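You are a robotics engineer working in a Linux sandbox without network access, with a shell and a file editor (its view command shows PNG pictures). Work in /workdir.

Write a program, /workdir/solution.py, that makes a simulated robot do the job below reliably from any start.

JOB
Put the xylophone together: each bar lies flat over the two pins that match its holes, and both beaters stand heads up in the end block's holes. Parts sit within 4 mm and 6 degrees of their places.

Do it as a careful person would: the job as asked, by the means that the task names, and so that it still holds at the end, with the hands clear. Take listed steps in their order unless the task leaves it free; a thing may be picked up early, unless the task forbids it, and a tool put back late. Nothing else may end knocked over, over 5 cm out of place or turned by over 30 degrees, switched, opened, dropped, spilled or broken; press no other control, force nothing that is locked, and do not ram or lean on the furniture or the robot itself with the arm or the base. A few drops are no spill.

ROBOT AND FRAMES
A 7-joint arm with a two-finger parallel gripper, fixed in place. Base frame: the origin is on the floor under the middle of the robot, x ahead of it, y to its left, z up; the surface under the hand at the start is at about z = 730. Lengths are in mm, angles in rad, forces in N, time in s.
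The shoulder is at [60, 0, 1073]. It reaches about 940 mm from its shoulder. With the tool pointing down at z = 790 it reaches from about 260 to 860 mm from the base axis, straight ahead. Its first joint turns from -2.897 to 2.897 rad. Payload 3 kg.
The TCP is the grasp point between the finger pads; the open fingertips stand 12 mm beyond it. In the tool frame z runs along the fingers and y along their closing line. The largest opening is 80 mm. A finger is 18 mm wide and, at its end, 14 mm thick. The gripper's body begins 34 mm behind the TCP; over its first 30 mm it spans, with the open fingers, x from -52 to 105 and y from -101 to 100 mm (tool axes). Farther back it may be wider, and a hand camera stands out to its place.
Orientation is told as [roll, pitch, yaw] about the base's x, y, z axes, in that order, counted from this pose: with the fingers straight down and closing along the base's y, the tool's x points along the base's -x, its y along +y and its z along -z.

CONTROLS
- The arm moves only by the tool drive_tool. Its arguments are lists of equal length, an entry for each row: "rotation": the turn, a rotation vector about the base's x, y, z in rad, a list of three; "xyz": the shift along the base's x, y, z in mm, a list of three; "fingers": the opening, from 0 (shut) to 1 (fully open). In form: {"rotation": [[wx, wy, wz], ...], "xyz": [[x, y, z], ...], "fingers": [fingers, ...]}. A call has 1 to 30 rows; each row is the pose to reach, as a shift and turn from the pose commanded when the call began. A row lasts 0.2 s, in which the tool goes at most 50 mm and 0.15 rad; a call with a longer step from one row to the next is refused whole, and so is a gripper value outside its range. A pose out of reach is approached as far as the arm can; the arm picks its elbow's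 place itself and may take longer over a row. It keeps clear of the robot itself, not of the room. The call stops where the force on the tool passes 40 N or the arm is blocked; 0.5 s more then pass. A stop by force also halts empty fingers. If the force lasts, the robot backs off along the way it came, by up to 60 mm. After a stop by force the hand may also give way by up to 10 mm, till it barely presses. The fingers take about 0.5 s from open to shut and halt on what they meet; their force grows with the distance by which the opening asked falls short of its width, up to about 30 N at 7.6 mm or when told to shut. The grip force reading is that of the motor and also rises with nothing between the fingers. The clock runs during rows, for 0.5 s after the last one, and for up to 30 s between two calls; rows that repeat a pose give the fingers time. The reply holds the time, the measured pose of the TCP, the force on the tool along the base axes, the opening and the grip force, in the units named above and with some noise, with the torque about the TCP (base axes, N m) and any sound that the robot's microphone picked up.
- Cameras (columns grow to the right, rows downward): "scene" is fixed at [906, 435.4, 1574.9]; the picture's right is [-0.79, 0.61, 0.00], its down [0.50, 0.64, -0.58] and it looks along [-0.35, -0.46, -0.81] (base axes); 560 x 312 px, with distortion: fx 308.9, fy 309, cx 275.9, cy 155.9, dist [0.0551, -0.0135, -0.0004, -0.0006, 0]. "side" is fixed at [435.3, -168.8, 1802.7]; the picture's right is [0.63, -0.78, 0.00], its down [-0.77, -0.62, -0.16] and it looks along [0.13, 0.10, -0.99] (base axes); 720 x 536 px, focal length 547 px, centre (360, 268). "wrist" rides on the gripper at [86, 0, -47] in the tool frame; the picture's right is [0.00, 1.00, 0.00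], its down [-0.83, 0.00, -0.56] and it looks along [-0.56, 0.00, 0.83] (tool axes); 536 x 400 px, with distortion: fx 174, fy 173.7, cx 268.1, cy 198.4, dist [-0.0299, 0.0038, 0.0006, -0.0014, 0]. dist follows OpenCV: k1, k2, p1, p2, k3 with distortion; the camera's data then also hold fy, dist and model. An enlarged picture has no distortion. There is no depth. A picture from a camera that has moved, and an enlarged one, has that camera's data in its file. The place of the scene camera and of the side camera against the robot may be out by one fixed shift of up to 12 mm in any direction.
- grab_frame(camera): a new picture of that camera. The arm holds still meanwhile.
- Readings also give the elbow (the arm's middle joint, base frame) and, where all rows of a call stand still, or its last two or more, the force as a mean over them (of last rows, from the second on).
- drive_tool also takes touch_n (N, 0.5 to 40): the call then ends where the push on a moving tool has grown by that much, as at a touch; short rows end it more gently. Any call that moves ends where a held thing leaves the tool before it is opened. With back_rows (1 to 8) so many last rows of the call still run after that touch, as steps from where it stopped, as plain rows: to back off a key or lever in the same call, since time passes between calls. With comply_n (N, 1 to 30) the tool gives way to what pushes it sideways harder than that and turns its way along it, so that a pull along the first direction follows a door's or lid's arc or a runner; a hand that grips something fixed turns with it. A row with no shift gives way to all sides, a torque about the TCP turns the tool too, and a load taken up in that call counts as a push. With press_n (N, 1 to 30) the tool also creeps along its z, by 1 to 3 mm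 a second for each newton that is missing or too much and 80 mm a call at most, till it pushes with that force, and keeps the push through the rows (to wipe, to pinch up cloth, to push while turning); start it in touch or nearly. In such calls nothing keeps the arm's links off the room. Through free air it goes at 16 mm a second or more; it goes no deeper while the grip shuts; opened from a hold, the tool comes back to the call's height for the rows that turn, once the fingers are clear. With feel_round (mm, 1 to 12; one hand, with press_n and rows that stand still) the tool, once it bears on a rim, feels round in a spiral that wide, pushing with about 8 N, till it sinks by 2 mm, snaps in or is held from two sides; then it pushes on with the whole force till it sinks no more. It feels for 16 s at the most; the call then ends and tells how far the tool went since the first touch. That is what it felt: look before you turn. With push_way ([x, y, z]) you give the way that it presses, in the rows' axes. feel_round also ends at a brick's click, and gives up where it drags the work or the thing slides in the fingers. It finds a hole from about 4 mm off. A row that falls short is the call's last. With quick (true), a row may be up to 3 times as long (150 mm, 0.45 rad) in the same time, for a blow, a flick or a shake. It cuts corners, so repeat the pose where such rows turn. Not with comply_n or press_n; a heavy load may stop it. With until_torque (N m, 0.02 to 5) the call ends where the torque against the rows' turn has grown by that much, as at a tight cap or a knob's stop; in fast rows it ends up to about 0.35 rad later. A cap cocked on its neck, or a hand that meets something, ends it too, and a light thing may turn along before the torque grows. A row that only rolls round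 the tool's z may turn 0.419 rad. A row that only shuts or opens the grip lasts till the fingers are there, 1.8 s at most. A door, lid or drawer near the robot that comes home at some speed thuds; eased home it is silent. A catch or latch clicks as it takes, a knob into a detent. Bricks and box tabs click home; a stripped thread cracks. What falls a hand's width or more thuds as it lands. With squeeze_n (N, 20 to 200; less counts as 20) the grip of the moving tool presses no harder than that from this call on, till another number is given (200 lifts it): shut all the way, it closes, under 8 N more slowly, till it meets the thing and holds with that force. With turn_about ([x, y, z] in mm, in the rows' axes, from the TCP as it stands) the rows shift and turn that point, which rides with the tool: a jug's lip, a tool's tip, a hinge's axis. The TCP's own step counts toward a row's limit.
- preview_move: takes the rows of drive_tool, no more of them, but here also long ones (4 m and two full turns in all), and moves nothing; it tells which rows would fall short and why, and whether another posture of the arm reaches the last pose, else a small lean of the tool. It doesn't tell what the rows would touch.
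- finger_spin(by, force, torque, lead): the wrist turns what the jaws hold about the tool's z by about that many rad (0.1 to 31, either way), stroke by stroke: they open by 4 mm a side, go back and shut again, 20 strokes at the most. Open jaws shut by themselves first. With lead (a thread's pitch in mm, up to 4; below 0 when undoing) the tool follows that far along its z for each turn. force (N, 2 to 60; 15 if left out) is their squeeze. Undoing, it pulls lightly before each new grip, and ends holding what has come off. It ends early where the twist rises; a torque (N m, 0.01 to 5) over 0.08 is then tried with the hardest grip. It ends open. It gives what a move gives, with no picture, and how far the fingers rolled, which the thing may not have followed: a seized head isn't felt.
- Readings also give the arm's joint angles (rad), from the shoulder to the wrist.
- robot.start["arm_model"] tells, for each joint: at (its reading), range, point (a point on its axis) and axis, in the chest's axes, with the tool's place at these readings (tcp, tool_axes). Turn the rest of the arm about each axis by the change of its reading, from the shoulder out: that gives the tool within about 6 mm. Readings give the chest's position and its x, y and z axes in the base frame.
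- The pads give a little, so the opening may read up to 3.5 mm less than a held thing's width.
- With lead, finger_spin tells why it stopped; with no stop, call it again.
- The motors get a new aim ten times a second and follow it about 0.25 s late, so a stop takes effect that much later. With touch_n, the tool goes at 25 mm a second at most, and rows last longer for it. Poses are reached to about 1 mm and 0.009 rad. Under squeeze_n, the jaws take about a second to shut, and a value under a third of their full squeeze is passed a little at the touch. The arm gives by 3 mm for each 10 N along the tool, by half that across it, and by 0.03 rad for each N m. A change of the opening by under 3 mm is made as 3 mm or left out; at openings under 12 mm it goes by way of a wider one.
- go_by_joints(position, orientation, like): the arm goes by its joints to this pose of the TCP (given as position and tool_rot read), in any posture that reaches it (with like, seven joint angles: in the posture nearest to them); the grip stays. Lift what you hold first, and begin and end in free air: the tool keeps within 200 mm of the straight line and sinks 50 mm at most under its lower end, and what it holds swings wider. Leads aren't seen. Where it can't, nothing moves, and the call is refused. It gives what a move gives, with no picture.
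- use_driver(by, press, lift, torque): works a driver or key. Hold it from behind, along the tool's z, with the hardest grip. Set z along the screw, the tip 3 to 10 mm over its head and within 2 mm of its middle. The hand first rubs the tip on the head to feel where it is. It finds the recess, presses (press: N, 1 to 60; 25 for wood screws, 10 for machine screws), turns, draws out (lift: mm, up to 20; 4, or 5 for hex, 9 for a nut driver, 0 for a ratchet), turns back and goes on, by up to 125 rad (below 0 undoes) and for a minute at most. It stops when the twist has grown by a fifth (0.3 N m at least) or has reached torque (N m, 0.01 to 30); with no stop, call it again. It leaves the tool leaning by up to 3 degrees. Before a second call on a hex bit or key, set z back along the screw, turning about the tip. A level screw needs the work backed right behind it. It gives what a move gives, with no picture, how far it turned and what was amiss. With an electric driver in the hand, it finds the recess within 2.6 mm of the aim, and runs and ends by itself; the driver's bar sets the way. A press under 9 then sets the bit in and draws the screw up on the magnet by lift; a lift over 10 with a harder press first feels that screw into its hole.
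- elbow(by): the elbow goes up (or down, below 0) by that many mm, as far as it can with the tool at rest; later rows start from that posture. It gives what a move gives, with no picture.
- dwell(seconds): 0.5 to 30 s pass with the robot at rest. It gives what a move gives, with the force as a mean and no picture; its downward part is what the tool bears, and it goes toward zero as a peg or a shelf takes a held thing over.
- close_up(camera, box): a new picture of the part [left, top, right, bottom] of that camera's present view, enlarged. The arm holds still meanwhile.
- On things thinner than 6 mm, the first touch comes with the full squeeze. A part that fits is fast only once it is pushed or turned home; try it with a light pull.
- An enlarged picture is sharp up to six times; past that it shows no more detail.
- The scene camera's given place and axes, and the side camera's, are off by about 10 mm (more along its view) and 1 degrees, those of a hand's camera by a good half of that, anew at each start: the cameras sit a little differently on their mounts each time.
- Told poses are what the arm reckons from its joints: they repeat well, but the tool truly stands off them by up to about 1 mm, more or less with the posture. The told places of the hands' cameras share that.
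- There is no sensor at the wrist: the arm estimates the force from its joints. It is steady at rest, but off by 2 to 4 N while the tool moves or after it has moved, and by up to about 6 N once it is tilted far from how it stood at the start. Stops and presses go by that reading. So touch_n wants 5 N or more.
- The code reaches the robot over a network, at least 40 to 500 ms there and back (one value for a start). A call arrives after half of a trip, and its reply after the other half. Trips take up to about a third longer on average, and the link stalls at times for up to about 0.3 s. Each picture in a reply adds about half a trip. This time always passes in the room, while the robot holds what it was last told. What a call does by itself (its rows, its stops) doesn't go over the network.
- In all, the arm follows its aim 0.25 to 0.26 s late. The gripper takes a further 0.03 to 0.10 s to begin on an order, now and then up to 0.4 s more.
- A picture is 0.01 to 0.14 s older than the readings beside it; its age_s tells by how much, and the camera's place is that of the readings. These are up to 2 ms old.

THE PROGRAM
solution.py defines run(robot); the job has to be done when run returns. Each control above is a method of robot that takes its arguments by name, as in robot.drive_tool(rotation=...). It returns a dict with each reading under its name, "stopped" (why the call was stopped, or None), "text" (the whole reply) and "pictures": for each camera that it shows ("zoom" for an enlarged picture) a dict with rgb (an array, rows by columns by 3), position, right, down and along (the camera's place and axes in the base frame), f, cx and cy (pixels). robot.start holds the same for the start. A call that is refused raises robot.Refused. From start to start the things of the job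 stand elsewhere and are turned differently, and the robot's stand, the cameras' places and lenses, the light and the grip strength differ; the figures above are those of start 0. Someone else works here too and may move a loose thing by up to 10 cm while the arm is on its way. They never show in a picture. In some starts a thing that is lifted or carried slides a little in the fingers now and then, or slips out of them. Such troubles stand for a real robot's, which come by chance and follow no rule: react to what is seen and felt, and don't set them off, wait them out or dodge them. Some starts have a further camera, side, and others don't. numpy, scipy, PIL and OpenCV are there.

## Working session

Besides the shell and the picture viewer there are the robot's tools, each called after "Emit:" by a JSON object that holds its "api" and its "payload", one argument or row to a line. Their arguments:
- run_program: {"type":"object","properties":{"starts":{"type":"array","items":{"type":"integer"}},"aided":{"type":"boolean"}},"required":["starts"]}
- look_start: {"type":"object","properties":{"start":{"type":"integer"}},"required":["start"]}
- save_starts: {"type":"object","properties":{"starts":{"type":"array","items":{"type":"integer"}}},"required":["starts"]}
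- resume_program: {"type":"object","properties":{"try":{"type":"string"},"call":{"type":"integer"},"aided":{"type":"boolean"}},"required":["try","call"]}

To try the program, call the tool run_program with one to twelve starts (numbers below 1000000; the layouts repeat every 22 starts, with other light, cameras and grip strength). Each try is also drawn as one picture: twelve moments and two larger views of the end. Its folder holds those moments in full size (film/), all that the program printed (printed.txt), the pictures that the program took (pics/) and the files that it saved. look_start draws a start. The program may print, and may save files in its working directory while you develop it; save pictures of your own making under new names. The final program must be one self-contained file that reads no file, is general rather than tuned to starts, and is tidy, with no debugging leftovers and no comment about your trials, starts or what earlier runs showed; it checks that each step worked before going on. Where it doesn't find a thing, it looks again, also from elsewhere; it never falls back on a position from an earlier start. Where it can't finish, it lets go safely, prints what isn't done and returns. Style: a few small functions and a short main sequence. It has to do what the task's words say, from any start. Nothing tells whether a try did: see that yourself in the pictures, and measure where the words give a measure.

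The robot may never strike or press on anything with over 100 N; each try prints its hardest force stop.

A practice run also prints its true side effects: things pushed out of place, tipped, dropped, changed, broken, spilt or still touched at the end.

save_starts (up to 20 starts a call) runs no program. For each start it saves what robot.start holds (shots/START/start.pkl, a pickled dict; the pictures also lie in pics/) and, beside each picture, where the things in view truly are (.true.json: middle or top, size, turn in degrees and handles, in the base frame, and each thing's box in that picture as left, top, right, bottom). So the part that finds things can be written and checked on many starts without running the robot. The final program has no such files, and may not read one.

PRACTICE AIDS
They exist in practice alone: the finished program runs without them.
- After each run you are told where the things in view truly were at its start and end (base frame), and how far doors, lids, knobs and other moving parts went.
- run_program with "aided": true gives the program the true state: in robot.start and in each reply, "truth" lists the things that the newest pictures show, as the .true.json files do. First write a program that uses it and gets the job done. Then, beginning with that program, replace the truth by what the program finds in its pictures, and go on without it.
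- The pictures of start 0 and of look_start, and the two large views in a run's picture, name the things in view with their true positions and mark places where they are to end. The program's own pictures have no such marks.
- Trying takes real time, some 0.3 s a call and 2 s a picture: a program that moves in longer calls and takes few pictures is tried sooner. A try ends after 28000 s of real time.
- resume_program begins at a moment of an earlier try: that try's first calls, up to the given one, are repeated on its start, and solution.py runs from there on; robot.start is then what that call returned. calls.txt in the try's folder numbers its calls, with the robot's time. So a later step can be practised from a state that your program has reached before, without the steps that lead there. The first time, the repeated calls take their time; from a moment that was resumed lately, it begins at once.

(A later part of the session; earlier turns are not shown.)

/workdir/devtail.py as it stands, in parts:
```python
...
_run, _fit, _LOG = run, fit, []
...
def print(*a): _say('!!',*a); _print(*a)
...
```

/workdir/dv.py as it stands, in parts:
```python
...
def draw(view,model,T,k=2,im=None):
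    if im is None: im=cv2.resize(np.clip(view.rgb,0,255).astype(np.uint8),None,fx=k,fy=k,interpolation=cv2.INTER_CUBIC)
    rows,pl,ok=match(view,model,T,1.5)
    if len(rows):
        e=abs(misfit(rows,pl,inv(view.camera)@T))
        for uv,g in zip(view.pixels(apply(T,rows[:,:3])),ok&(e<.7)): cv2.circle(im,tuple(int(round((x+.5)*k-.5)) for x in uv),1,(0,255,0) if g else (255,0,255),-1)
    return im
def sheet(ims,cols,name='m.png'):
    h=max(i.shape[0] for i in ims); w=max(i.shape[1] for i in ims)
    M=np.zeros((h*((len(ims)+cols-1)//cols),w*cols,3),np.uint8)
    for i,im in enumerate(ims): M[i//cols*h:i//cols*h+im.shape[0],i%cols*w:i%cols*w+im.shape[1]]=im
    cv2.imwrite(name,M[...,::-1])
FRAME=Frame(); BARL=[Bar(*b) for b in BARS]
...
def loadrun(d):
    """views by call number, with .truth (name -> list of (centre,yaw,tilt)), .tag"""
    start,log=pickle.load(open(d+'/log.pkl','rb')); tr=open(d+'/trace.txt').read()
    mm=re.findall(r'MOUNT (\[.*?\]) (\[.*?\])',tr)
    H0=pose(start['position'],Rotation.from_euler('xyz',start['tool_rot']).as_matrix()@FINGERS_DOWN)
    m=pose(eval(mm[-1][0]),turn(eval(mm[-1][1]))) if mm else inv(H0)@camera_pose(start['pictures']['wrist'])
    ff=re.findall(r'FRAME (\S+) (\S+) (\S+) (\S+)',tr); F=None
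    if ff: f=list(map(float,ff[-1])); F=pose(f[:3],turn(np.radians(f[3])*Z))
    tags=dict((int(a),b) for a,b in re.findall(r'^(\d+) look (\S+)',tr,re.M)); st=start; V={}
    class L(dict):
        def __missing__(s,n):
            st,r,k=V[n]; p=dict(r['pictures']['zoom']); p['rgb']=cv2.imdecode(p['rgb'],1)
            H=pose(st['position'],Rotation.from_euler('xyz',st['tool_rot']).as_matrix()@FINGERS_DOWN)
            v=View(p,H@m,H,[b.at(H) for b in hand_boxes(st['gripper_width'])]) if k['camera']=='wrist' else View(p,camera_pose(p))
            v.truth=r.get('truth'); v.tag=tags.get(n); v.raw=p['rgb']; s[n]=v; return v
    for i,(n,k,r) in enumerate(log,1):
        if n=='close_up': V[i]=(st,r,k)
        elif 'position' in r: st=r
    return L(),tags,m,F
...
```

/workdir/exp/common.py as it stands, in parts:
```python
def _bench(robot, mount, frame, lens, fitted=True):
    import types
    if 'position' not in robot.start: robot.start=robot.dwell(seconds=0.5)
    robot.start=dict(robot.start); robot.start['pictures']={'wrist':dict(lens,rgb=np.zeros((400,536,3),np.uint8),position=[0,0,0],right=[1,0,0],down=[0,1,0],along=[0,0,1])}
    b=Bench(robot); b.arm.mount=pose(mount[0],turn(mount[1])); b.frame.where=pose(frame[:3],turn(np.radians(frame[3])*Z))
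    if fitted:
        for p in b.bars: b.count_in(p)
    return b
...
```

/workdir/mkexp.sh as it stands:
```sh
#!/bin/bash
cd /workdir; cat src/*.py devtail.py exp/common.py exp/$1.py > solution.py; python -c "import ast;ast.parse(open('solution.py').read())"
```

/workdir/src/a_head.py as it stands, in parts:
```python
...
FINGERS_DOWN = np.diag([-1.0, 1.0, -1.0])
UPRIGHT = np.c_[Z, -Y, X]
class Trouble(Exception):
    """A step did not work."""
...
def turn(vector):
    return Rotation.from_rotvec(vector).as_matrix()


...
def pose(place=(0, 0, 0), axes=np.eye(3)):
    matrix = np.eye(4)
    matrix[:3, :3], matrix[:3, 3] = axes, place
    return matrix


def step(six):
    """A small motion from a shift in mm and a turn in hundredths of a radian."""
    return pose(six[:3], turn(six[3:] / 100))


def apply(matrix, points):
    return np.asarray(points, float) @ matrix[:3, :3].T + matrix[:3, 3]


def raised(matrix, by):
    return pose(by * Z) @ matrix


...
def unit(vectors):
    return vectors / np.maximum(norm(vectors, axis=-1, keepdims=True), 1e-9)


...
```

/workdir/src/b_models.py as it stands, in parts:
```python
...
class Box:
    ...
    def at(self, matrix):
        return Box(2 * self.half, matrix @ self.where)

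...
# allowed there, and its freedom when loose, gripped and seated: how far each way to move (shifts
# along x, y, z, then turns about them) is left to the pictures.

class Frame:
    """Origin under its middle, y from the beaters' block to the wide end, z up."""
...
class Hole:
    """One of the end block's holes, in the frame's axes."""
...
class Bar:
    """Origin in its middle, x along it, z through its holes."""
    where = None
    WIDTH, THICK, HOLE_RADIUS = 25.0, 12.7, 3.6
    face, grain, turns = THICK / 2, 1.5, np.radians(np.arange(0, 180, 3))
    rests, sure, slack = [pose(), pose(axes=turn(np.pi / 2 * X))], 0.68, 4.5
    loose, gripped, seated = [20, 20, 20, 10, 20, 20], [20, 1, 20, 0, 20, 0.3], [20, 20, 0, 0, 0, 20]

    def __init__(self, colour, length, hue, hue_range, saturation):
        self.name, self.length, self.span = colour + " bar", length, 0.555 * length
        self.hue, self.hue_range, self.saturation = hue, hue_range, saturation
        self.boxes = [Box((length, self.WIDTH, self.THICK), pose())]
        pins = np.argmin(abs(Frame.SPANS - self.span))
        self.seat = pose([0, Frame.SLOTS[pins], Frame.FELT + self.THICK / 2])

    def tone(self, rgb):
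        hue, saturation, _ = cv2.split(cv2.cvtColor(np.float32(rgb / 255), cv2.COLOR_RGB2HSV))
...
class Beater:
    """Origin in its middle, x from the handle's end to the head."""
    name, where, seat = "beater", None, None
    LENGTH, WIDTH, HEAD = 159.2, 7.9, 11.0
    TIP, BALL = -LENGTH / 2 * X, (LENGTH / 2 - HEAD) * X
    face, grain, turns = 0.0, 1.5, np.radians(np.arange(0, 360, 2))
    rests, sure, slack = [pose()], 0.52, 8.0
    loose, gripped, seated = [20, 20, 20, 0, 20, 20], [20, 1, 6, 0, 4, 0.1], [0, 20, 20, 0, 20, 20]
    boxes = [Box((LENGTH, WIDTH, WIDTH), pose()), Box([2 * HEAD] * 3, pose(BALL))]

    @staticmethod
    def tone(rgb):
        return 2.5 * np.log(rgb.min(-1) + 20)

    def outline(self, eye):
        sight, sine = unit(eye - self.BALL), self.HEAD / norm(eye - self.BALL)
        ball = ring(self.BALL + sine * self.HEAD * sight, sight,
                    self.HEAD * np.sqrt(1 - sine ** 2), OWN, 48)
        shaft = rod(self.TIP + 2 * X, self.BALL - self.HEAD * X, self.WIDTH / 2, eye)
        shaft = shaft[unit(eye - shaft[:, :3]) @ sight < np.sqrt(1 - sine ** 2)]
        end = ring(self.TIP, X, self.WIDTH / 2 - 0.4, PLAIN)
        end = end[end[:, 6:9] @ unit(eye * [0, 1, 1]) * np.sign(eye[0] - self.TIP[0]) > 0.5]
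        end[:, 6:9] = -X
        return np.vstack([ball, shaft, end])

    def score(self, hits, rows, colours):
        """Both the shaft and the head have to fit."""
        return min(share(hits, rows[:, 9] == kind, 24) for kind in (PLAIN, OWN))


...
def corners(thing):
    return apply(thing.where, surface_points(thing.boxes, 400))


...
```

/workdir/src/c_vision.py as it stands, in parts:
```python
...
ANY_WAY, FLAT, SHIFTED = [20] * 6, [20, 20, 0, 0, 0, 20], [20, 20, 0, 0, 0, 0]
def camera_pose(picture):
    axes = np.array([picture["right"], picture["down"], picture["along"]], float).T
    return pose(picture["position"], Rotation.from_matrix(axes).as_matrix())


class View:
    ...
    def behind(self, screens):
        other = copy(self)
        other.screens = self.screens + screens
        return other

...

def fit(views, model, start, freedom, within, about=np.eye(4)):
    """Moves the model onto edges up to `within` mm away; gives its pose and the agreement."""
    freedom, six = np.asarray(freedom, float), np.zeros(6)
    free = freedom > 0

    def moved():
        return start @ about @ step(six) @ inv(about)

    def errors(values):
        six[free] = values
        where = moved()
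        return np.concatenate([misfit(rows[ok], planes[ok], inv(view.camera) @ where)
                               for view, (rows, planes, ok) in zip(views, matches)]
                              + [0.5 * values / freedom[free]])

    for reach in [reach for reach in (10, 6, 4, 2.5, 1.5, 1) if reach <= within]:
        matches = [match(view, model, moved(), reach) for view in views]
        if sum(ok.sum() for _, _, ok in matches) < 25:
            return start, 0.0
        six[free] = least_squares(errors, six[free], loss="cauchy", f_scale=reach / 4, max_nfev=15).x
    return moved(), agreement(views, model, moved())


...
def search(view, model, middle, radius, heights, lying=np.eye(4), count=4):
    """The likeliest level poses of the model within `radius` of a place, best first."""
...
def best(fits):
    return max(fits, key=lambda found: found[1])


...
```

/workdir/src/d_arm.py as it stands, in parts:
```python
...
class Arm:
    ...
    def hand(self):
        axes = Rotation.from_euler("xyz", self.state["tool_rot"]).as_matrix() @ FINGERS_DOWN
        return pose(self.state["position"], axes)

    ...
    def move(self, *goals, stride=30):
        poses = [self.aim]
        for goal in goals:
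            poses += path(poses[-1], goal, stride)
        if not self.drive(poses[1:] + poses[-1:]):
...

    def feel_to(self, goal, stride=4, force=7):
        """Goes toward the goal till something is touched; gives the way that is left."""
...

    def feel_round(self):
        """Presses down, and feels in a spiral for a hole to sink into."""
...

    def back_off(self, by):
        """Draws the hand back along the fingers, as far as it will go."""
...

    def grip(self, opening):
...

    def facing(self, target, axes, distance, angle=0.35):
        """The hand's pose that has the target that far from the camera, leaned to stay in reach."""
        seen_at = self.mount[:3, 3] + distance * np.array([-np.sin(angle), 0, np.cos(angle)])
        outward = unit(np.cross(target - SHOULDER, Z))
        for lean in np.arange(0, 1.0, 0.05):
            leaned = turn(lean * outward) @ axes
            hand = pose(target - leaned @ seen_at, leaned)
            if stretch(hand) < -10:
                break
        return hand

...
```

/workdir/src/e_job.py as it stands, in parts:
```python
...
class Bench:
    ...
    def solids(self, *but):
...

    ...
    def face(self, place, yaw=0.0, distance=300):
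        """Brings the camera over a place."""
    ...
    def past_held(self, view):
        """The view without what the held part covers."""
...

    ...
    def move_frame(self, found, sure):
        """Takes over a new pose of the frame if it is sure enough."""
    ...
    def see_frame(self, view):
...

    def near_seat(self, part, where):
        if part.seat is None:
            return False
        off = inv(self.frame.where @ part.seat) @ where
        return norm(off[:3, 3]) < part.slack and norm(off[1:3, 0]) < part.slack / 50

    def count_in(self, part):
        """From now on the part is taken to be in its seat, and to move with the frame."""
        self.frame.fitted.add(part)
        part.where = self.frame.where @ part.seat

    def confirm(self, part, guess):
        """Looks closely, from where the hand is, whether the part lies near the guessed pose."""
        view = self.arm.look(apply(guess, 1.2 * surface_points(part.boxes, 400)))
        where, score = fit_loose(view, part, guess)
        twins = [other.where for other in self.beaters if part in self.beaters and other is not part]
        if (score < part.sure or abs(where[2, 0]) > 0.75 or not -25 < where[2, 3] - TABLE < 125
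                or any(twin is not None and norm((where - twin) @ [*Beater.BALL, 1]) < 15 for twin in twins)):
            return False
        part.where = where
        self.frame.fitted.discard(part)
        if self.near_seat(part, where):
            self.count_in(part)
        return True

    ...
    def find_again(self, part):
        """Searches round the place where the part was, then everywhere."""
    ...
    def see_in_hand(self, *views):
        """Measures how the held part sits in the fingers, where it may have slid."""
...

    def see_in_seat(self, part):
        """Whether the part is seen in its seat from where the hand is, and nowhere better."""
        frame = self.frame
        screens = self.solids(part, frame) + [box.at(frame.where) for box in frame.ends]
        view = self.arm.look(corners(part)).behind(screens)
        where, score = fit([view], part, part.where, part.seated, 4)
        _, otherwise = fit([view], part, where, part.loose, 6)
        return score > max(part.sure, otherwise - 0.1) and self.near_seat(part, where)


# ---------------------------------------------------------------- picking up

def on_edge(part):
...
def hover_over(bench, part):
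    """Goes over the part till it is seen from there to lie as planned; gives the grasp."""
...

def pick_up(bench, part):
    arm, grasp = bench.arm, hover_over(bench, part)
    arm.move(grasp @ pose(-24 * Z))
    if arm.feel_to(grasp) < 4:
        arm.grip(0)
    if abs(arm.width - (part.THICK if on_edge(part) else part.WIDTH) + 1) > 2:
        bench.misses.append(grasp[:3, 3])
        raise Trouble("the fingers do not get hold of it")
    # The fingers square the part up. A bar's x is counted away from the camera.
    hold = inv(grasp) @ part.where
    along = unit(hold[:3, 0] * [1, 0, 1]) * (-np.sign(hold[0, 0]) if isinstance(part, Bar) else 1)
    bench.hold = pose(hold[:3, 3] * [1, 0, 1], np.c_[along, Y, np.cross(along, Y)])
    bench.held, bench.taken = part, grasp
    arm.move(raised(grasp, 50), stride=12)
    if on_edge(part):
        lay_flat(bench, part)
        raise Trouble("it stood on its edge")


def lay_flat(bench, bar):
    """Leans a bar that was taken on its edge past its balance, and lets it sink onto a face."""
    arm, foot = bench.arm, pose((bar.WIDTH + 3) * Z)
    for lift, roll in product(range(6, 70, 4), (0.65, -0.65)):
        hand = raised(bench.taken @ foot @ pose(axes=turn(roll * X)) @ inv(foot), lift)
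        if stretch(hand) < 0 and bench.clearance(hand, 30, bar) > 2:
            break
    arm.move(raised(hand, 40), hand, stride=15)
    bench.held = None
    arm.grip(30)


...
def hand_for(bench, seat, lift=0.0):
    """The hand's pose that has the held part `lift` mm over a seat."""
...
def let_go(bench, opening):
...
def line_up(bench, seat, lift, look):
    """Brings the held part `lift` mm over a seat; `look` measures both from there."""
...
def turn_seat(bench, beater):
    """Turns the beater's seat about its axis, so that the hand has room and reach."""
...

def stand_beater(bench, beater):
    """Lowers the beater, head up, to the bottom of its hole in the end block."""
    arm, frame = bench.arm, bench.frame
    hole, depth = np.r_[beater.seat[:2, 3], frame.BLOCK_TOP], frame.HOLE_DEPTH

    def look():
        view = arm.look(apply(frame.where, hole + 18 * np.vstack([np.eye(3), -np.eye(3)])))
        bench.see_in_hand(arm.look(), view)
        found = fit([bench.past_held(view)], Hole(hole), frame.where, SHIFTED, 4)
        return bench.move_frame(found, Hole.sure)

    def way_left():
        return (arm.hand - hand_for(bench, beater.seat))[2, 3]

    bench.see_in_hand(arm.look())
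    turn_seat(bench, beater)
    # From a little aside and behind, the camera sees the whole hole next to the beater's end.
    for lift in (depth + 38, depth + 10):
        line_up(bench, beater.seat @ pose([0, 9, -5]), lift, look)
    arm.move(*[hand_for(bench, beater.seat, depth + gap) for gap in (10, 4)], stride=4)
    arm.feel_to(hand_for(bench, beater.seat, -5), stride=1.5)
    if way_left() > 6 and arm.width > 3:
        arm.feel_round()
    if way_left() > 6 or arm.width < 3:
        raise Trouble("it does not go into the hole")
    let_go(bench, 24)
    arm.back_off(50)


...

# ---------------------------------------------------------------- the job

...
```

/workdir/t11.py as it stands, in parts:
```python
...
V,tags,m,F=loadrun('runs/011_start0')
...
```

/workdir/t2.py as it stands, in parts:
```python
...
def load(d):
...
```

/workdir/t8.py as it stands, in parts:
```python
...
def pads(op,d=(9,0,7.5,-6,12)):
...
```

View /workdir/m.png

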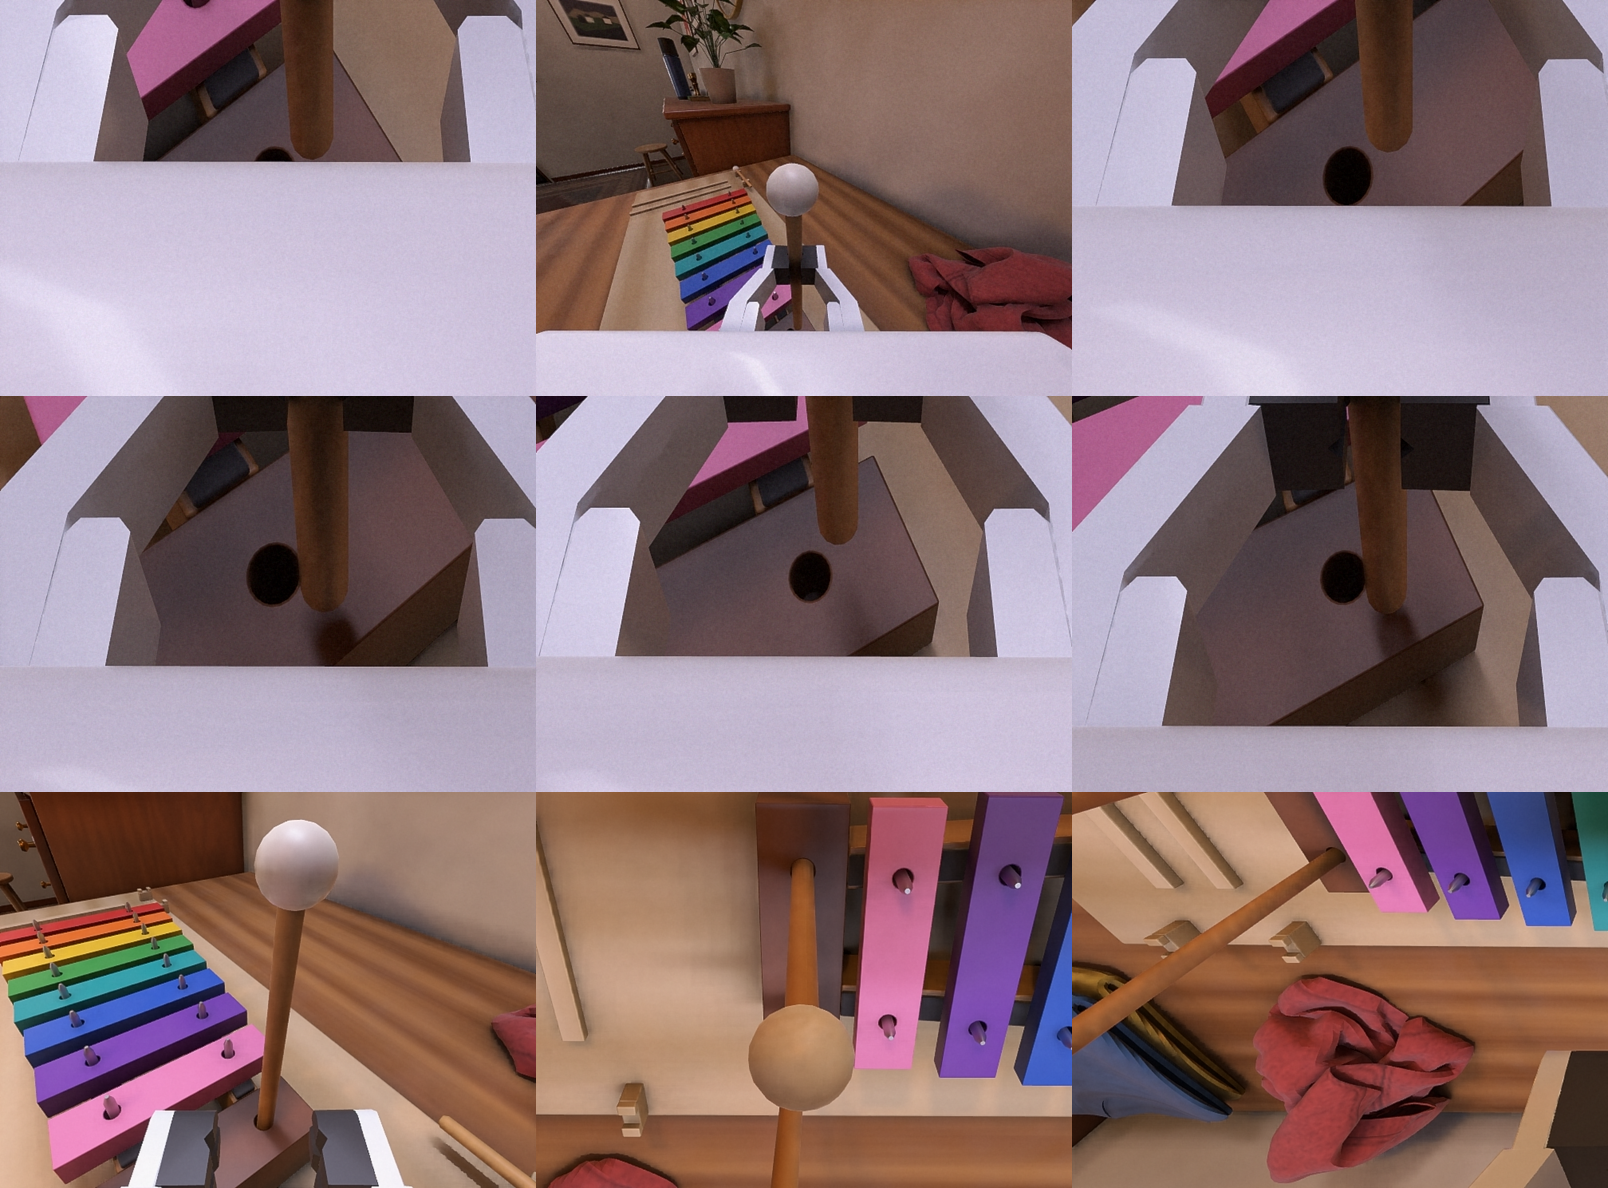

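```bash
cd /workdir; python - <<'E'
s=open('dv.py').read()
s=s.replace("if mm else inv(H0)@camera_pose(start['pictures']['wrist'])","if mm else np.eye(4)")
open('dv.py','w').write(s)
E
python t15.py
```

```text
[(array([0., 0.]), 0)] | 0.94 [ 0.   0.6 -0.3] | 0.85 [ 0.2 -0.1 -0.3] | 0.77 [-0.2  0.7  0. ] | 0.92 [ 0.3  0.5 -0.2]
[(array([ 0., -1.]), 0)] | 0.92 [-0.3 -0.1  0.1] | 0.93 [-0.1 -0.4 -0.1] | 0.77 [-0.4  0.1  0.2] | 0.93 [-0.4 -0.4  0.2]
[(array([-2.,  0.]), 2)] | 0.94 [-2.4  0.9  0.1] | 0.96 [-1.9  0.7 -0.1] | 0.79 [-2.3  1.  -0.1] | 0.94 [-2.   0.8  0.1]
[(array([-2.,  0.]), 2)] | 0.94 [-2.2 -0.1 -0. ] | 0.94 [-2.  -0.1 -0.1] | 0.79 [-2.2  0.4  0.1] | 0.94 [-2.1 -0.1 -0.1]
[(array([ 3., -2.]), 3)] | 0.99 [ 3.1 -1.9  0.1] | 0.75 [ 3.  -2.1 -0.1] | 0.81 [ 3.1 -1.6 -0. ] | 0.89 [ 3.  -2.1  0.1]
[(array([0., 0.]), 0)] | 0.92 [-0.5  0.2  0.3] | 0.94 [ 0.1 -0.4 -0. ] | 0.77 [-0.4 -0.1 -0.2] | 0.84 [-1.6 -2.2  0.5]
[(array([3., 0.]), 2)] | 0.94 [ 2.1  0.3 -0. ] | 0.79 [ 2.3  0.1 -0. ] | 0.77 [ 2.1  0.7 -0. ] | 0.89 [ 2.2  0.2 -0. ]
[(array([-2., -1.]), 2)] | 0.96 [-1.8 -1.2  0. ] | 0.91 [-1.7 -1.1 -0.1] | 0.77 [-2.2 -0.9  0.1] | 0.94 [-1.8 -1.2  0. ]
[(array([ 3., -3.]), 3)] | 0.97 [ 2.  -2.7  0.2] | 0.75 [ 2.  -3.3 -0.1] | 0.77 [ 2.3 -2.5  0. ] | 0.88 [ 0.2 -4.8  0.3]
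[(array([ 3., -1.]), 2)] | 0.96 [ 2.5 -0.9  0.4] | 0.79 [ 2.5 -1.1 -0. ] | 0.83 [ 2.3 -0.6  0. ] | 0.90 [ 2.4 -1.1  0.4]
[(array([0., 1.]), 1)] | 0.92 [0.4 1.1 0. ] | 0.91 [ 0.2  0.8 -0.1] | 0.88 [0.1 1.4 0. ] | 0.91 [0.2 0.8 0. ]
[(array([-1.,  0.]), 1)] | 0.93 [-1.7  0.2  0.1] | 0.94 [-1.4 -0.1 -0. ] | 0.79 [-1.9  0.2 -0. ] | 0.94 [-1.5  0.   0.2]
[(array([ 3., -3.]), 4)] | 1.00 [ 2.4 -3.3  0.3] | 0.85 [ 2.8 -3.7 -0.2] | 0.75 [ 2.5 -3.1 -0.1] | 0.91 [ 2.2 -3.7  0.5]
[(array([-1.,  1.]), 1)] | 0.93 [-0.8  1.4 -0.2] | 0.96 [-0.2  1.1 -0. ] | 0.83 [-0.9  1.2 -0.1] | 0.95 [-0.4  1.3 -0.1]
```

```bash
cd /workdir; cat > t16.py <<'E'
from dv import *
for s in range(22):
    try: st=pickle.load(open(f'shots/{s}/start.pkl','rb'))
    except Exception as e: continue
    H=pose(st['position'],Rotation.from_euler('xyz',st['tool_rot']).as_matrix()@FINGERS_DOWN); p=st['pictures']['wrist']; m=inv(H)@camera_pose(p)
    x,z=m[0,3],m[2,3]; f=lambda X_: z+(x-X_)*(-34-z)/(x-9)
    print(s,m[:3,3].round(0),m[:3,2].round(2),p['f'],p['rgb'].shape[:2],list(st['pictures']),'first visible z at 104/132:',round(f(-104)),round(f(-132)))
E
python t16.py; grep MOUNT runs/01[34]*/trace.txt | cut -c1-70
```

```text
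0 [ 86.   1. -47.] [-0.56  0.    0.83] 174.0 (400, 536) ['scene', 'wrist', 'side'] first visible z at 104/132: -14 -9
1 [ 86.   1. -47.] [-0.56 -0.    0.83] 174.0 (400, 536) ['scene', 'wrist', 'side'] first visible z at 104/132: -15 -10
2 [ 85.   1. -47.] [-0.56 -0.    0.83] 174.0 (400, 536) ['scene', 'wrist', 'side'] first visible z at 104/132: -15 -10
3 [ 85.   1. -47.] [-0.56 -0.    0.83] 174.0 (400, 536) ['scene', 'wrist', 'side'] first visible z at 104/132: -15 -10
4 [ 85.   1. -47.] [-0.56 -0.    0.83] 174.0 (400, 536) ['scene', 'wrist', 'side'] first visible z at 104/132: -15 -10
5 [ 86.   1. -47.] [-0.56 -0.    0.83] 174.0 (400, 536) ['scene', 'wrist', 'side'] first visible z at 104/132: -15 -10
6 [ 86.   1. -47.] [-0.56 -0.    0.83] 174.0 (400, 536) ['scene', 'wrist', 'side'] first visible z at 104/132: -15 -10
7 [ 85.   1. -47.] [-0.56 -0.    0.83] 174.0 (400, 536) ['scene', 'wrist', 'side'] first visible z at 104/132: -15 -10
8 [ 86.   1. -47.] [-0.56  0.    0.83] 174.0 (400, 536) ['scene', 'wrist', 'side'] first visible z at 104/132: -15 -10
9 [ 86.   1. -47.] [-0.56 -0.    0.83] 174.0 (400, 536) ['scene', 'wrist', 'side'] first visible z at 104/132: -15 -10
10 [ 86.   1. -47.] [-0.56 -0.    0.83] 174.0 (400, 536) ['scene', 'wrist', 'side'] first visible z at 104/132: -15 -10
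11 [ 86.   1. -47.] [-0.56  0.    0.83] 174.0 (400, 536) ['scene', 'wrist', 'side'] first visible z at 104/132: -14 -10
12 [ 86.   1. -47.] [-0.56  0.    0.83] 174.0 (400, 536) ['scene', 'wrist', 'side'] first visible z at 104/132: -15 -10
13 [ 85.   1. -47.] [-0.56 -0.    0.83] 174.0 (400, 536) ['scene', 'wrist', 'side'] first visible z at 104/132: -15 -10
14 [ 86.   1. -47.] [-0.56 -0.    0.83] 174.0 (400, 536) ['scene', 'wrist', 'side'] first visible z at 104/132: -15 -10
15 [ 85.   0. -47.] [-0.56  0.    0.83] 174.0 (400, 536) ['scene', 'wrist', 'side'] first visible z at 104/132: -15 -10
16 [ 86.   1. -47.] [-0.56  0.    0.83] 174.0 (400, 536) ['scene', 'wrist', 'side'] first visible z at 104/132: -15 -11
17 [ 86.   1. -47.] [-0.56  0.    0.83] 174.0 (400, 536) ['scene', 'wrist', 'side'] first visible z at 104/132: -14 -10
18 [ 87.   1. -46.] [-0.56  0.    0.83] 174.0 (400, 536) ['scene', 'wrist', 'side'] first visible z at 104/132: -17 -13
19 [ 86.   1. -47.] [-0.56 -0.    0.83] 174.0 (400, 536) ['scene', 'wrist', 'side'] first visible z at 104/132: -15 -10
20 [ 85.   1. -46.] [-0.56 -0.    0.83] 174.0 (400, 536) ['scene', 'wrist', 'side'] first visible z at 104/132: -17 -12
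21 [ 86.   1. -47.] [-0.56  0.    0.83] 174.0 (400, 536) ['scene', 'wrist', 'side'] first visible z at 104/132: -15 -10
runs/013_start1/trace.txt:    MOUNT [87.45, 1.95, -48.18] [-0.47913, -
runs/013_start2/trace.txt:    MOUNT [82.93, -2.86, -37.67] [-0.47312, 
runs/013_start21/trace.txt:    MOUNT [71.65, -1.6, -30.54] [-0.47148, 
runs/013_start3/trace.txt:    MOUNT [87.78, -4.85, -53.03] [-0.47022, 
runs/013_start5/trace.txt:    MOUNT [80.73, 6.57, -45.82] [-0.4693, -0
runs/013_start7/trace.txt:    MOUNT [89.42, 4.22, -56.03] [-0.46699, -
runs/013_start8/trace.txt:    MOUNT [79.66, 0.46, -50.01] [-0.47162, -
runs/013_start9/trace.txt:    MOUNT [81.71, 4.78, -40.1] [-0.46425, -0
runs/014_start21/trace.txt:    MOUNT [71.67, -1.56, -30.68] [-0.47196,
runs/014_start7/trace.txt:    MOUNT [89.39, 4.19, -56.54] [-0.4661, -0
runs/014_start8/trace.txt:    MOUNT [79.7, 0.77, -49.85] [-0.47075, -0
```

```bash
cd /workdir; python - <<'E'
s=open('src/a_head.py').read()
s=s.replace('''def apply(matrix, points):''','''def about(point, motion):
    """The same motion, with its turn made about the point."""
    return pose(point) @ motion @ pose(-point)


def apply(matrix, points):''')
open('src/a_head.py','w').write(s)
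s=open('src/c_vision.py').read()
s=s.replace("within, about=np.eye(4)):","within, pivot=np.zeros(3)):").replace("start @ about @ step(six) @ inv(about)","start @ about(pivot, step(six))")
open('src/c_vision.py','w').write(s)
s=open('src/b_models.py').read()
s=s.replace('''    loose, gripped, seated = [20, 20, 20, 10, 20, 20], [20, 1, 20, 0, 20, 0.3], [20, 20, 0, 0, 0, 20]
''','''    loose, gripped, seated = [20, 20, 20, 10, 20, 20], [20, 1, 20, 0, 20, 0.3], [20, 20, 0, 0, 0, 20]
    pivot, leans = np.zeros(3), [np.zeros(3)]
''')
s=s.replace('''[20, 1, 6, 0, 4, 0.1], [0, 20, 20, 0, 20, 20]
''','''[20, 1, 6, 0, 4, 0.1], [0.3, 0, 0, 0, 20, 20]
    pivot, leans = TIP + 11 * X, list(product([0], (0, -0.04, 0.04), (0, -0.04, 0.04)))
''')
s=s.replace('''# along x, y, z, then turns about them) is left to the pictures.''','''# along x, y, z, then turns about them) is left to the pictures. Seated, it `leans` about its `pivot`.''')
open('src/b_models.py','w').write(s)
E
cat > t17.py <<'E'
from dv import *
ims=[]
for d,ns in (('014_start21',(162,166,188,192,195,209,212,213,216,219)),('014_start7',(405,409,431,446,449,450,453)),('014_start8',(162,185,189,203,204))):
    V,tags,m,F=loadrun('runs/'+d); tr=open('runs/'+d+'/trace.txt').read()
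    fr=[(mm.start(),list(map(float,mm.groups()))) for mm in re.finditer(r'(?:look hole|see_frame frame) (?:0\.[7-9]\d|1\.00) \[(\S+) (\S+) (\S+) (\S+)',tr)]
    for n in ns:
        p=tr.index(f'\n{n} look'); f=[h for q,h in fr if q<p][-1]; F=pose(f[:3],turn(np.radians(f[3])*Z))
        g=np.array(list(map(float,re.search(r'see_in_seat beater \S+ \[(\S+) (\S+)',tr[p:]).groups())))
        seats=[pose(h+(79.6-28)*Z,UPRIGHT) for h in Frame.HOLES]; seats.sort(key=lambda s:norm((F@s)[:2,3]-g))
        be=Beater(); v=V[n].behind([x.at(F) for x in FRAME.ends]+[b.boxes[0].at(F@b.seat) for b in BARL]+([x.at(F@seats[1]) for x in be.boxes] if n>ns[1] else []))
        t0=time.time(); S=F@seats[0]; T,s=best(fit([v],be,S@about(be.pivot,pose(axes=turn(l))),be.seated,4,be.pivot) for l in be.leans); t1=time.time()
        _,o=fit([v],be,T,be.loose,6)
        print(d,n,tags[n][-12:],f'{s:.2f} {o:.2f}',(T-S)[:3,3].round(1),f'{t1-t0:.1f}s')
        if s<.6: ims.append(draw(v,be,T,1))
sheet(ims,3)
E
python t17.py
```

```text
014_start21 162 eck<fit_part 0.88 0.88 [ 3.1 -2.5 -0.1] 0.2s
014_start21 166 eck<fit_part 0.75 0.77 [ 3.7 -2.8 -0.2] 0.2s
014_start21 188 eck<fit_part 0.94 0.93 [-0.4 -0.1  0.1] 0.2s
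014_start21 192 eck<fit_part 0.44 0.35 [0.1 0.3 0. ] 0.2s
014_start21 195 eck<fit_part 0.79 0.79 [-0.3 -0.1 -0. ] 0.2s
014_start21 209 heck<inspect 0.33 0.28 [-14.8  20.8  -4.9] 0.2s
014_start21 212 heck<inspect 0.69 0.67 [ 3.6 -2.8 -0.2] 0.2s
014_start21 213 heck<inspect 0.00 0.00 [-0.  -0.1 -0.1] 0.1s
014_start21 216 heck<inspect 0.50 0.42 [-0.   0.2  0. ] 0.2s
014_start21 219 heck<inspect 0.73 0.79 [-0.1  0.2 -0. ] 0.2s
014_start7 405 eck<fit_part 0.88 0.88 [-0.4 -2.3  0. ] 0.2s
014_start7 409 eck<fit_part 0.54 0.38 [-1.9 -1.6 -0. ] 0.2s
014_start7 431 eck<fit_part 0.90 0.90 [ 0.9  0.8 -0. ] 0.2s
014_start7 446 heck<inspect 0.38 0.38 [ 1.9  1.2 -0.1] 0.2s
014_start7 449 heck<inspect 0.67 0.67 [ 1.1  2.  -1.6] 0.2s
014_start7 450 heck<inspect 0.00 0.00 [-1.5 -1.8 -0.5] 0.1s
014_start7 453 heck<inspect 0.60 0.54 [-1.5 -1.6 -0. ] 0.2s
014_start8 162 eck<fit_part 0.92 0.92 [ 1.8  2.8 -0.1] 0.2s
014_start8 185 eck<fit_part 0.90 0.90 [1.  0.4 0.1] 0.2s
014_start8 189 eck<fit_part 0.79 0.77 [ 1.5  3.5 -0.1] 0.2s
014_start8 203 heck<inspect 1.00 1.00 [2.1 2.8 0. ] 0.2s
014_start8 204 heck<inspect 0.75 0.75 [ 1.3  3.  -0. ] 0.2s
```

View /workdir/m.png

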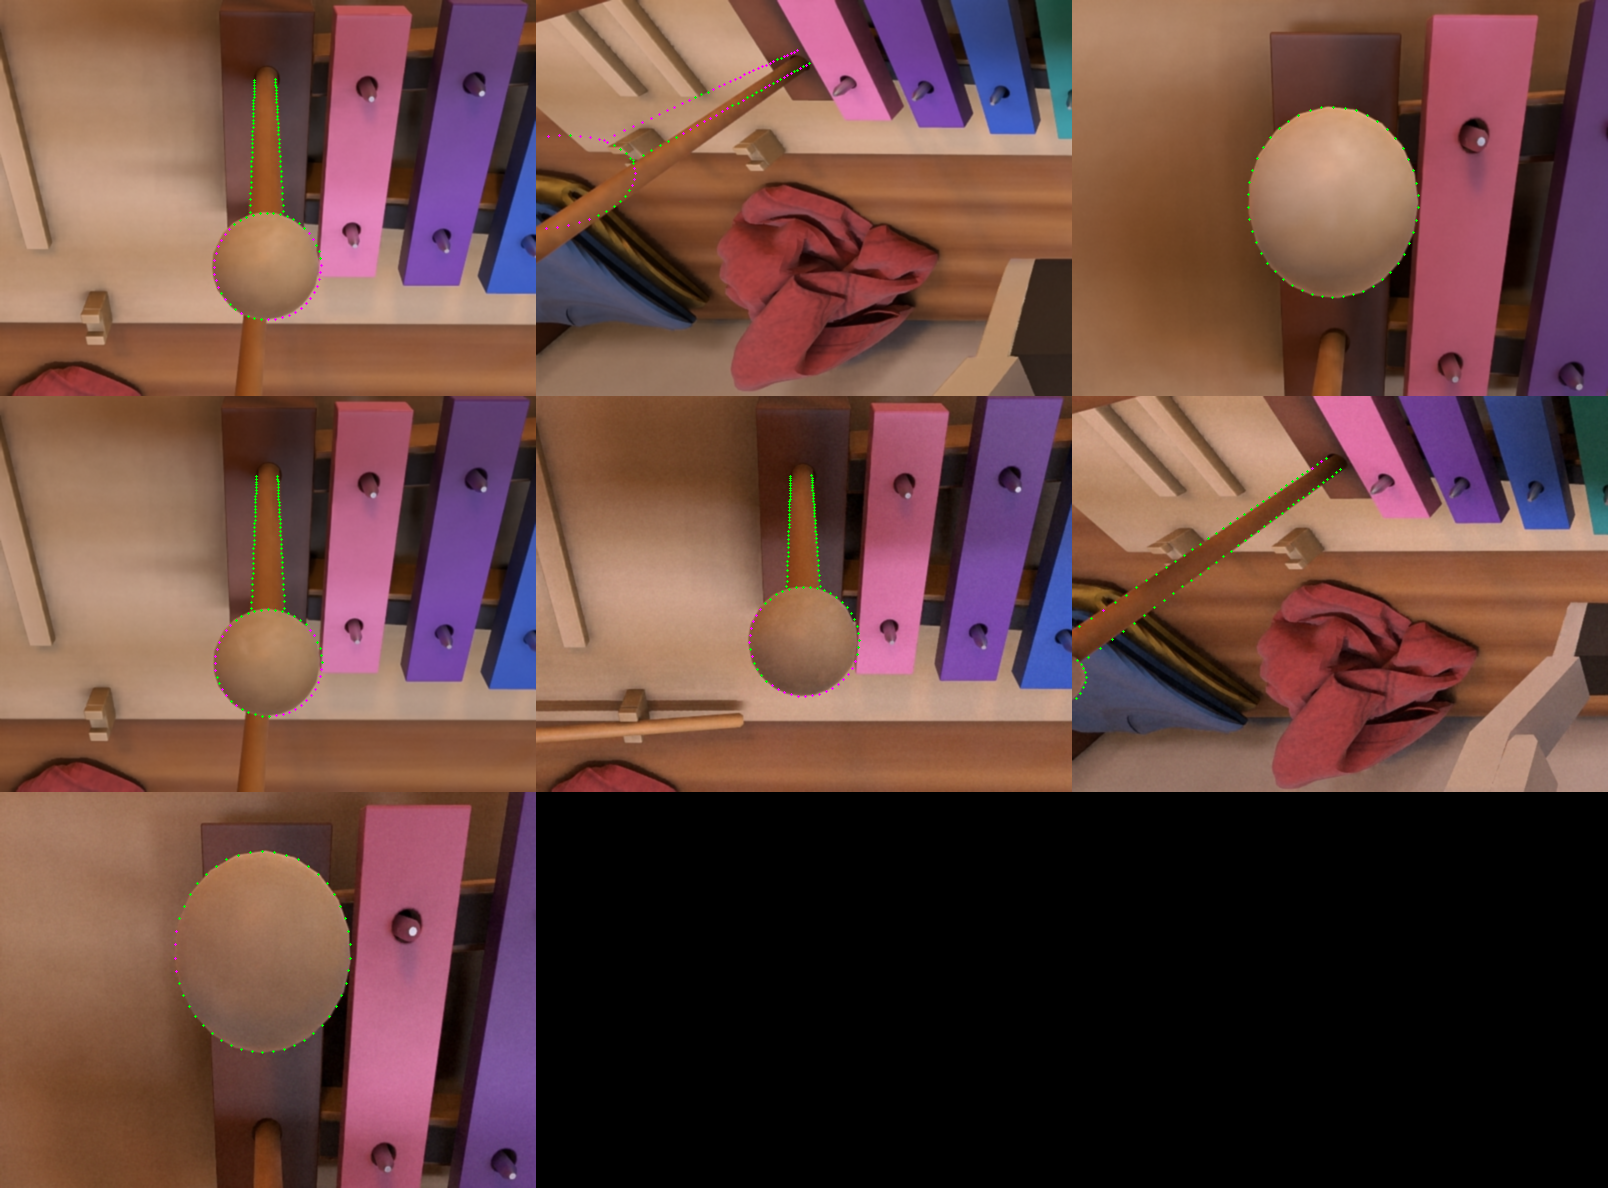

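```bash
cd /workdir; python - <<'E'
s=open('src/e_job.py').read()
def rep(a,b):
    global s
    assert s.count(a)==1,(s.count(a),a)
    s=s.replace(a,b)
rep(s[s.index('    def near_seat'):s.index('    def count_in')],'''    def off_seat(self, part, where):
        """How far that pose is from the part's seat, in its middle or by its slant."""
        if part.seat is None:
            return np.inf
        off = inv(self.frame.where @ part.seat) @ where
        return max(norm(off[:3, 3]), 50 * norm(off[1:3, 0]))

''')
rep("if self.near_seat(part, where):","if self.off_seat(part, where) < part.slack:")
rep(s[s.index('    def see_in_seat'):s.index('# ---------------------------------------------------------------- picking up')],'''    def see_in_seat(self, part):
        """How far from its seat the part is seen; infinite if it isn't there, or fits better elsewhere."""
        frame = self.frame
        screens = self.solids(part, frame) + [box.at(frame.where) for box in frame.ends]
        view = self.arm.look(corners(part)).behind(screens)
        starts = [part.where @ about(part.pivot, pose(axes=turn(lean))) for lean in part.leans]
        where, score = best(fit([view], part, start, part.seated, 4, part.pivot) for start in starts)
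        _, otherwise = fit([view], part, where, part.loose, 6)
        return self.off_seat(part, where) if score > max(part.sure_seated, otherwise - 0.1) else np.inf


''')
rep(s[s.index('def stand_beater'):s.index('# ---------------------------------------------------------------- the job')],'''def sink_beater(bench, beater):
    """Lowers the beater, head up, to the bottom of its hole in the end block."""
    arm, frame = bench.arm, bench.frame
    hole, depth = np.r_[beater.seat[:2, 3], frame.BLOCK_TOP], frame.HOLE_DEPTH

    def look():
        view = arm.look(apply(frame.where, hole + 18 * np.vstack([np.eye(3), -np.eye(3)])))
        bench.see_in_hand(arm.look(), view)
        found = fit([bench.past_held(view)], Hole(hole), frame.where, SHIFTED, 4)
        return bench.move_frame(found, Hole.sure)

    def way_left():
        return (arm.hand - hand_for(bench, seat))[2, 3]

    # Let go with a slight lean, it settles gently instead of toppling to the full play of the hole.
    bench.see_in_hand(arm.look())
    turn_seat(bench, beater)
    seat = about(apply(beater.seat, beater.TIP), pose(axes=turn(0.016 * X))) @ beater.seat
    # From a little aside and behind, the camera sees the hole between the palm and the pads.
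    for gap in (38, 10):
        (above, _, ahead), below = arm.mount[:3, 3], gap - apply(bench.hold, beater.TIP)[0]
        back = max(ahead + (-22 - ahead) * (above + below) / above, 5)
        line_up(bench, seat @ pose([0, 10, -back]), depth + gap, look)
    arm.move(*[hand_for(bench, seat, depth + gap) for gap in (10, 4)], stride=4)
    arm.feel_to(hand_for(bench, seat, -6), stride=1.5)
    if way_left() > 6 and arm.width > 3:
        arm.feel_round()
    if way_left() > 6 or arm.width < 3:
        raise Trouble("it does not go into the hole")


def stand_beater(bench, beater):
    """Leaves the beater standing in its hole; takes it out again if it has come to lean too far."""
    arm = bench.arm
    for tries_left in reversed(range(4)):
        sink_beater(bench, beater)
        grasp = arm.aim
        let_go(bench, 24)
        arm.back_off(50)
        arm.wait(4)
        if not tries_left or not 3 < bench.see_in_seat(beater) < beater.slack:
            return
        arm.feel_to(grasp)
        take_hold(bench, beater, grasp)
        arm.move(raised(grasp, 40), stride=4)


def check(bench, part):
    """Makes sure, from more than one place if need be, that the part sits in its seat."""
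    for yaw in (0, 0.7, -0.7):
        if bench.see_in_seat(part) < part.slack:
            return
        bench.face(part.where[:3, 3], yaw, 180)
        bench.see_frame(bench.arm.look())
    if bench.see_in_seat(part) > part.slack:
        bench.find_again(part)
    if part not in bench.frame.fitted:
        raise Trouble("it is not in its seat")


''')
rep(s[s.index('def pick_up'):s.index('def lay_flat')],'''def take_hold(bench, part, grasp):
    """Shuts the fingers on the part, once the hand has got to the grasp."""
    arm = bench.arm
    if arm.feel_to(grasp) < 4:
        arm.grip(0)
    if abs(arm.width - (part.THICK if on_edge(part) else part.WIDTH) + 1) > 2:
        bench.misses.append(grasp[:3, 3])
        raise Trouble("the fingers do not get hold of it")
    # The fingers square the part up. A bar's x is counted away from the camera.
    hold = inv(grasp) @ part.where
    along = unit(hold[:3, 0] * [1, 0, 1]) * (-np.sign(hold[0, 0]) if isinstance(part, Bar) else 1)
    bench.held, bench.hold = part, pose(hold[:3, 3] * [1, 0, 1], np.c_[along, Y, np.cross(along, Y)])
    bench.frame.fitted.discard(part)


def pick_up(bench, part):
    bench.taken = grasp = hover_over(bench, part)
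    bench.arm.move(grasp @ pose(-24 * Z))
    take_hold(bench, part, grasp)
    bench.arm.move(raised(grasp, 50), stride=12)
    if on_edge(part):
        lay_flat(bench, part)
        raise Trouble("it stood on its edge")


''')
rep("        arm.feel_to(grasp)\n        take_hold","        take_hold")
rep('''    arm, foot = bench.arm, pose((bar.WIDTH + 3) * Z)''','''    arm, foot = bench.arm, (bar.WIDTH + 3) * Z''')
rep("bench.taken @ foot @ pose(axes=turn(roll * X)) @ inv(foot)","bench.taken @ about(foot, pose(axes=turn(roll * X)))")
open('src/e_job.py','w').write(s)
s=open('src/d_arm.py').read()
rep('''    def facing(''','''    def wait(self, seconds):
        self.state = self.robot.dwell(seconds=seconds)

    def facing(''')
open('src/d_arm.py','w').write(s)
s=open('src/b_models.py').read()
rep("rests, sure, slack = [pose(), pose(axes=turn(np.pi / 2 * X))], 0.68, 4.5","rests = [pose(), pose(axes=turn(np.pi / 2 * X))]\n    sure, sure_seated, slack = 0.68, 0.68, 4.5")
rep("rests, sure, slack = [pose()], 0.52, 8.0","rests = [pose()]\n    sure, sure_seated, slack = 0.52, 0.36, 8.0")
open('src/b_models.py','w').write(s)
E
cat > exp/e3.py <<'E'

def _run(robot):
    b=_bench(robot,([71.67,-1.56,-30.68],[-0.47196,-0.46477,1.51634]),[625.8,-181.0,741.5,0.2],dict(f=174.,cx=268.1,cy=198.4))
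    arm,frame=b.arm,b.frame; be=b.beaters[0]; arm.opening=0.0
    b.held=be; b.hold=pose([-14.9,0,1.0])
    for i in range(16):
        be.seat=pose(Frame.HOLES[i//8]+(79.6-28)*Z,UPRIGHT)
        sink_beater(b,be); grasp=arm.aim
        L=inv(frame.where)@arm.hand@b.hold
        let_go(b,24); arm.back_off(50); arm.wait(4); o=b.see_in_seat(be)
        def truth(): return [(np.array(t['centre'][:2])-[655-56*(i//8),-337],t['tilt']) for t in _LOG[-1][2].get('truth') or [] if 'beater' in t['name'] and t['centre'][2]>800]
        t1=truth(); arm.wait(20); o2=b.see_in_seat(be)
        print('held',(L[:3,3]-be.seat[:3,3]).round(1),np.degrees(L[:2,0]).round(1),f'off {o:.1f} {o2:.1f}',*t1,*truth())
        take_hold(b,be,grasp); arm.move(raised(grasp,40),stride=4)
E
./mkexp.sh e3
```

```text
(no output)
```

Emit:
{"api": "resume_program", "payload": {
  "try": "014_start21",
  "call": 154,
  "aided": true
}}

```text
start 21: the program ran to its end; ended at 793 s after 170 calls; force stops 0; side effects: none; picture: runs/018_start21/film.png
truly, at the start (base frame, mm): red xylophone bar middle [547.0, 115.0, 755.0], turned -90.0 degrees; orange xylophone bar middle [612.0, -475.0, 755.0], turned -90.0 degrees; yellow xylophone bar middle [677.0, 115.0, 755.0], turned -90.0 degrees; green xylophone bar middle [482.0, -475.0, 755.0], turned -90.0 degrees; teal xylophone bar middle [677.0, -475.0, 755.0], turned -90.0 degrees; blue xylophone bar middle [482.0, 115.0, 755.0], turned -90.0 degrees; purple xylophone bar middle [547.0, -475.0, 755.0], turned -90.0 degrees; pink xylophone bar middle [612.0, 115.0, 755.0], turned -90.0 degrees; xylophone beater middle [743.0, 105.0, 762.0], turned 0.0 degrees; xylophone beater middle [743.0, -465.0, 762.0], turned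 180.0 degrees; xylophone frame middle [627.0, -180.0, 774.0], turned -90.0 degrees; plywood board middle [607.0, -180.0, 746.0], turned -90.0 degrees
truly, at the end (base frame, mm): red xylophone bar middle [627.0, -43.0, 788.0], turned 180.0 degrees; orange xylophone bar middle [627.0, -80.0, 788.0], turned 0.0 degrees; yellow xylophone bar middle [628.0, -116.0, 788.0], turned 180.0 degrees; green xylophone bar middle [628.0, -153.0, 788.0], turned 0.0 degrees; teal xylophone bar middle [627.0, -189.0, 788.0], turned 0.0 degrees; blue xylophone bar middle [628.0, -226.0, 788.0], turned -180.0 degrees; purple xylophone bar middle [628.0, -264.0, 788.0], turned 0.0 degrees; pink xylophone bar middle [627.0, -302.0, 788.0], turned -180.0 degrees; xylophone beater middle [603.0, -334.0, 830.0], turned -126.0 degrees; xylophone beater middle [743.0, -465.0, 762.0], turned 180.0 degrees; xylophone frame middle [628.0, -180.0, 774.0], turned -90.0 degrees; plywood board middle [607.0, -180.0, 746.0], turned -90.0 degrees; red t-shirt middle [919.0, -467.0, 761.0], its own corners (two of the hem, then the upper outer ends) [[896.0, -496.0, 731.0], [904.0, -432.0, 731.0], [895.0, -380.0, 731.0], [957.0, -506.0, 731.0]], the middle of its top edge [931.0, -445.0, 788.0], 20% lying open
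held [ 0.4 -1.4 -0.1] [-0.1 -1.1] off 4.0 4.0 (array([-3., -3.]), 3) (array([-3., -3.]), 3)
held [ 0.4 -1.4  0. ] [ 0.1 -1. ] off 3.4 3.4 (array([-2., -3.]), 3) (array([-2., -3.]), 3)
held [ 0.7 -1.5  0.1] [ 0.  -0.8] off 1.9 1.9 (array([0., 2.]), 1) (array([0., 2.]), 1)
held [ 0.4 -1.4 -0.1] [ 0.3 -0.9] off 3.4 3.5 (array([1., 3.]), 3) (array([1., 3.]), 3)
held [ 0.3 -1.3  0.1] [ 0.2 -0.7] off 2.3 2.3 (array([ 2., -2.]), 2) (array([ 2., -2.]), 2)
held [ 0.2 -1.5 -0. ] [-0.1 -0.7] off 0.6 0.6 (array([ 1., -1.]), 1) (array([ 1., -1.]), 1)
held [ 0.6 -1.3 -0.2] [-0.1 -1.2] off 0.6 0.6 (array([0., 0.]), 1) (array([0., 0.]), 1)
held [ 0.5 -1.5 -0.2] [ 0.1 -0.9] off 3.0 3.0 (array([0., 2.]), 2) (array([0., 2.]), 2)
held [ 0.3 -1.3 -0. ] [-0.1 -0.9] off 3.4 3.4 (array([1., 3.]), 3) (array([1., 3.]), 3)
Traceback (most recent call last):
  File "solution.py", line 1260, in run
    try: _run(_R(robot))
         ~~~~^^^^^^^^^^^
  File "solution.py", line 1294, in _run
    take_hold(b,be,grasp); arm.move(raised(grasp,40),stride=4)
    ~~~~~~~~~^^^^^^^^^^^^
  File "solution.py", line 960, in take_hold
    raise Trouble("the fingers do not get hold of it")
<run_path>.Trouble: the fingers do not get hold of it
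```

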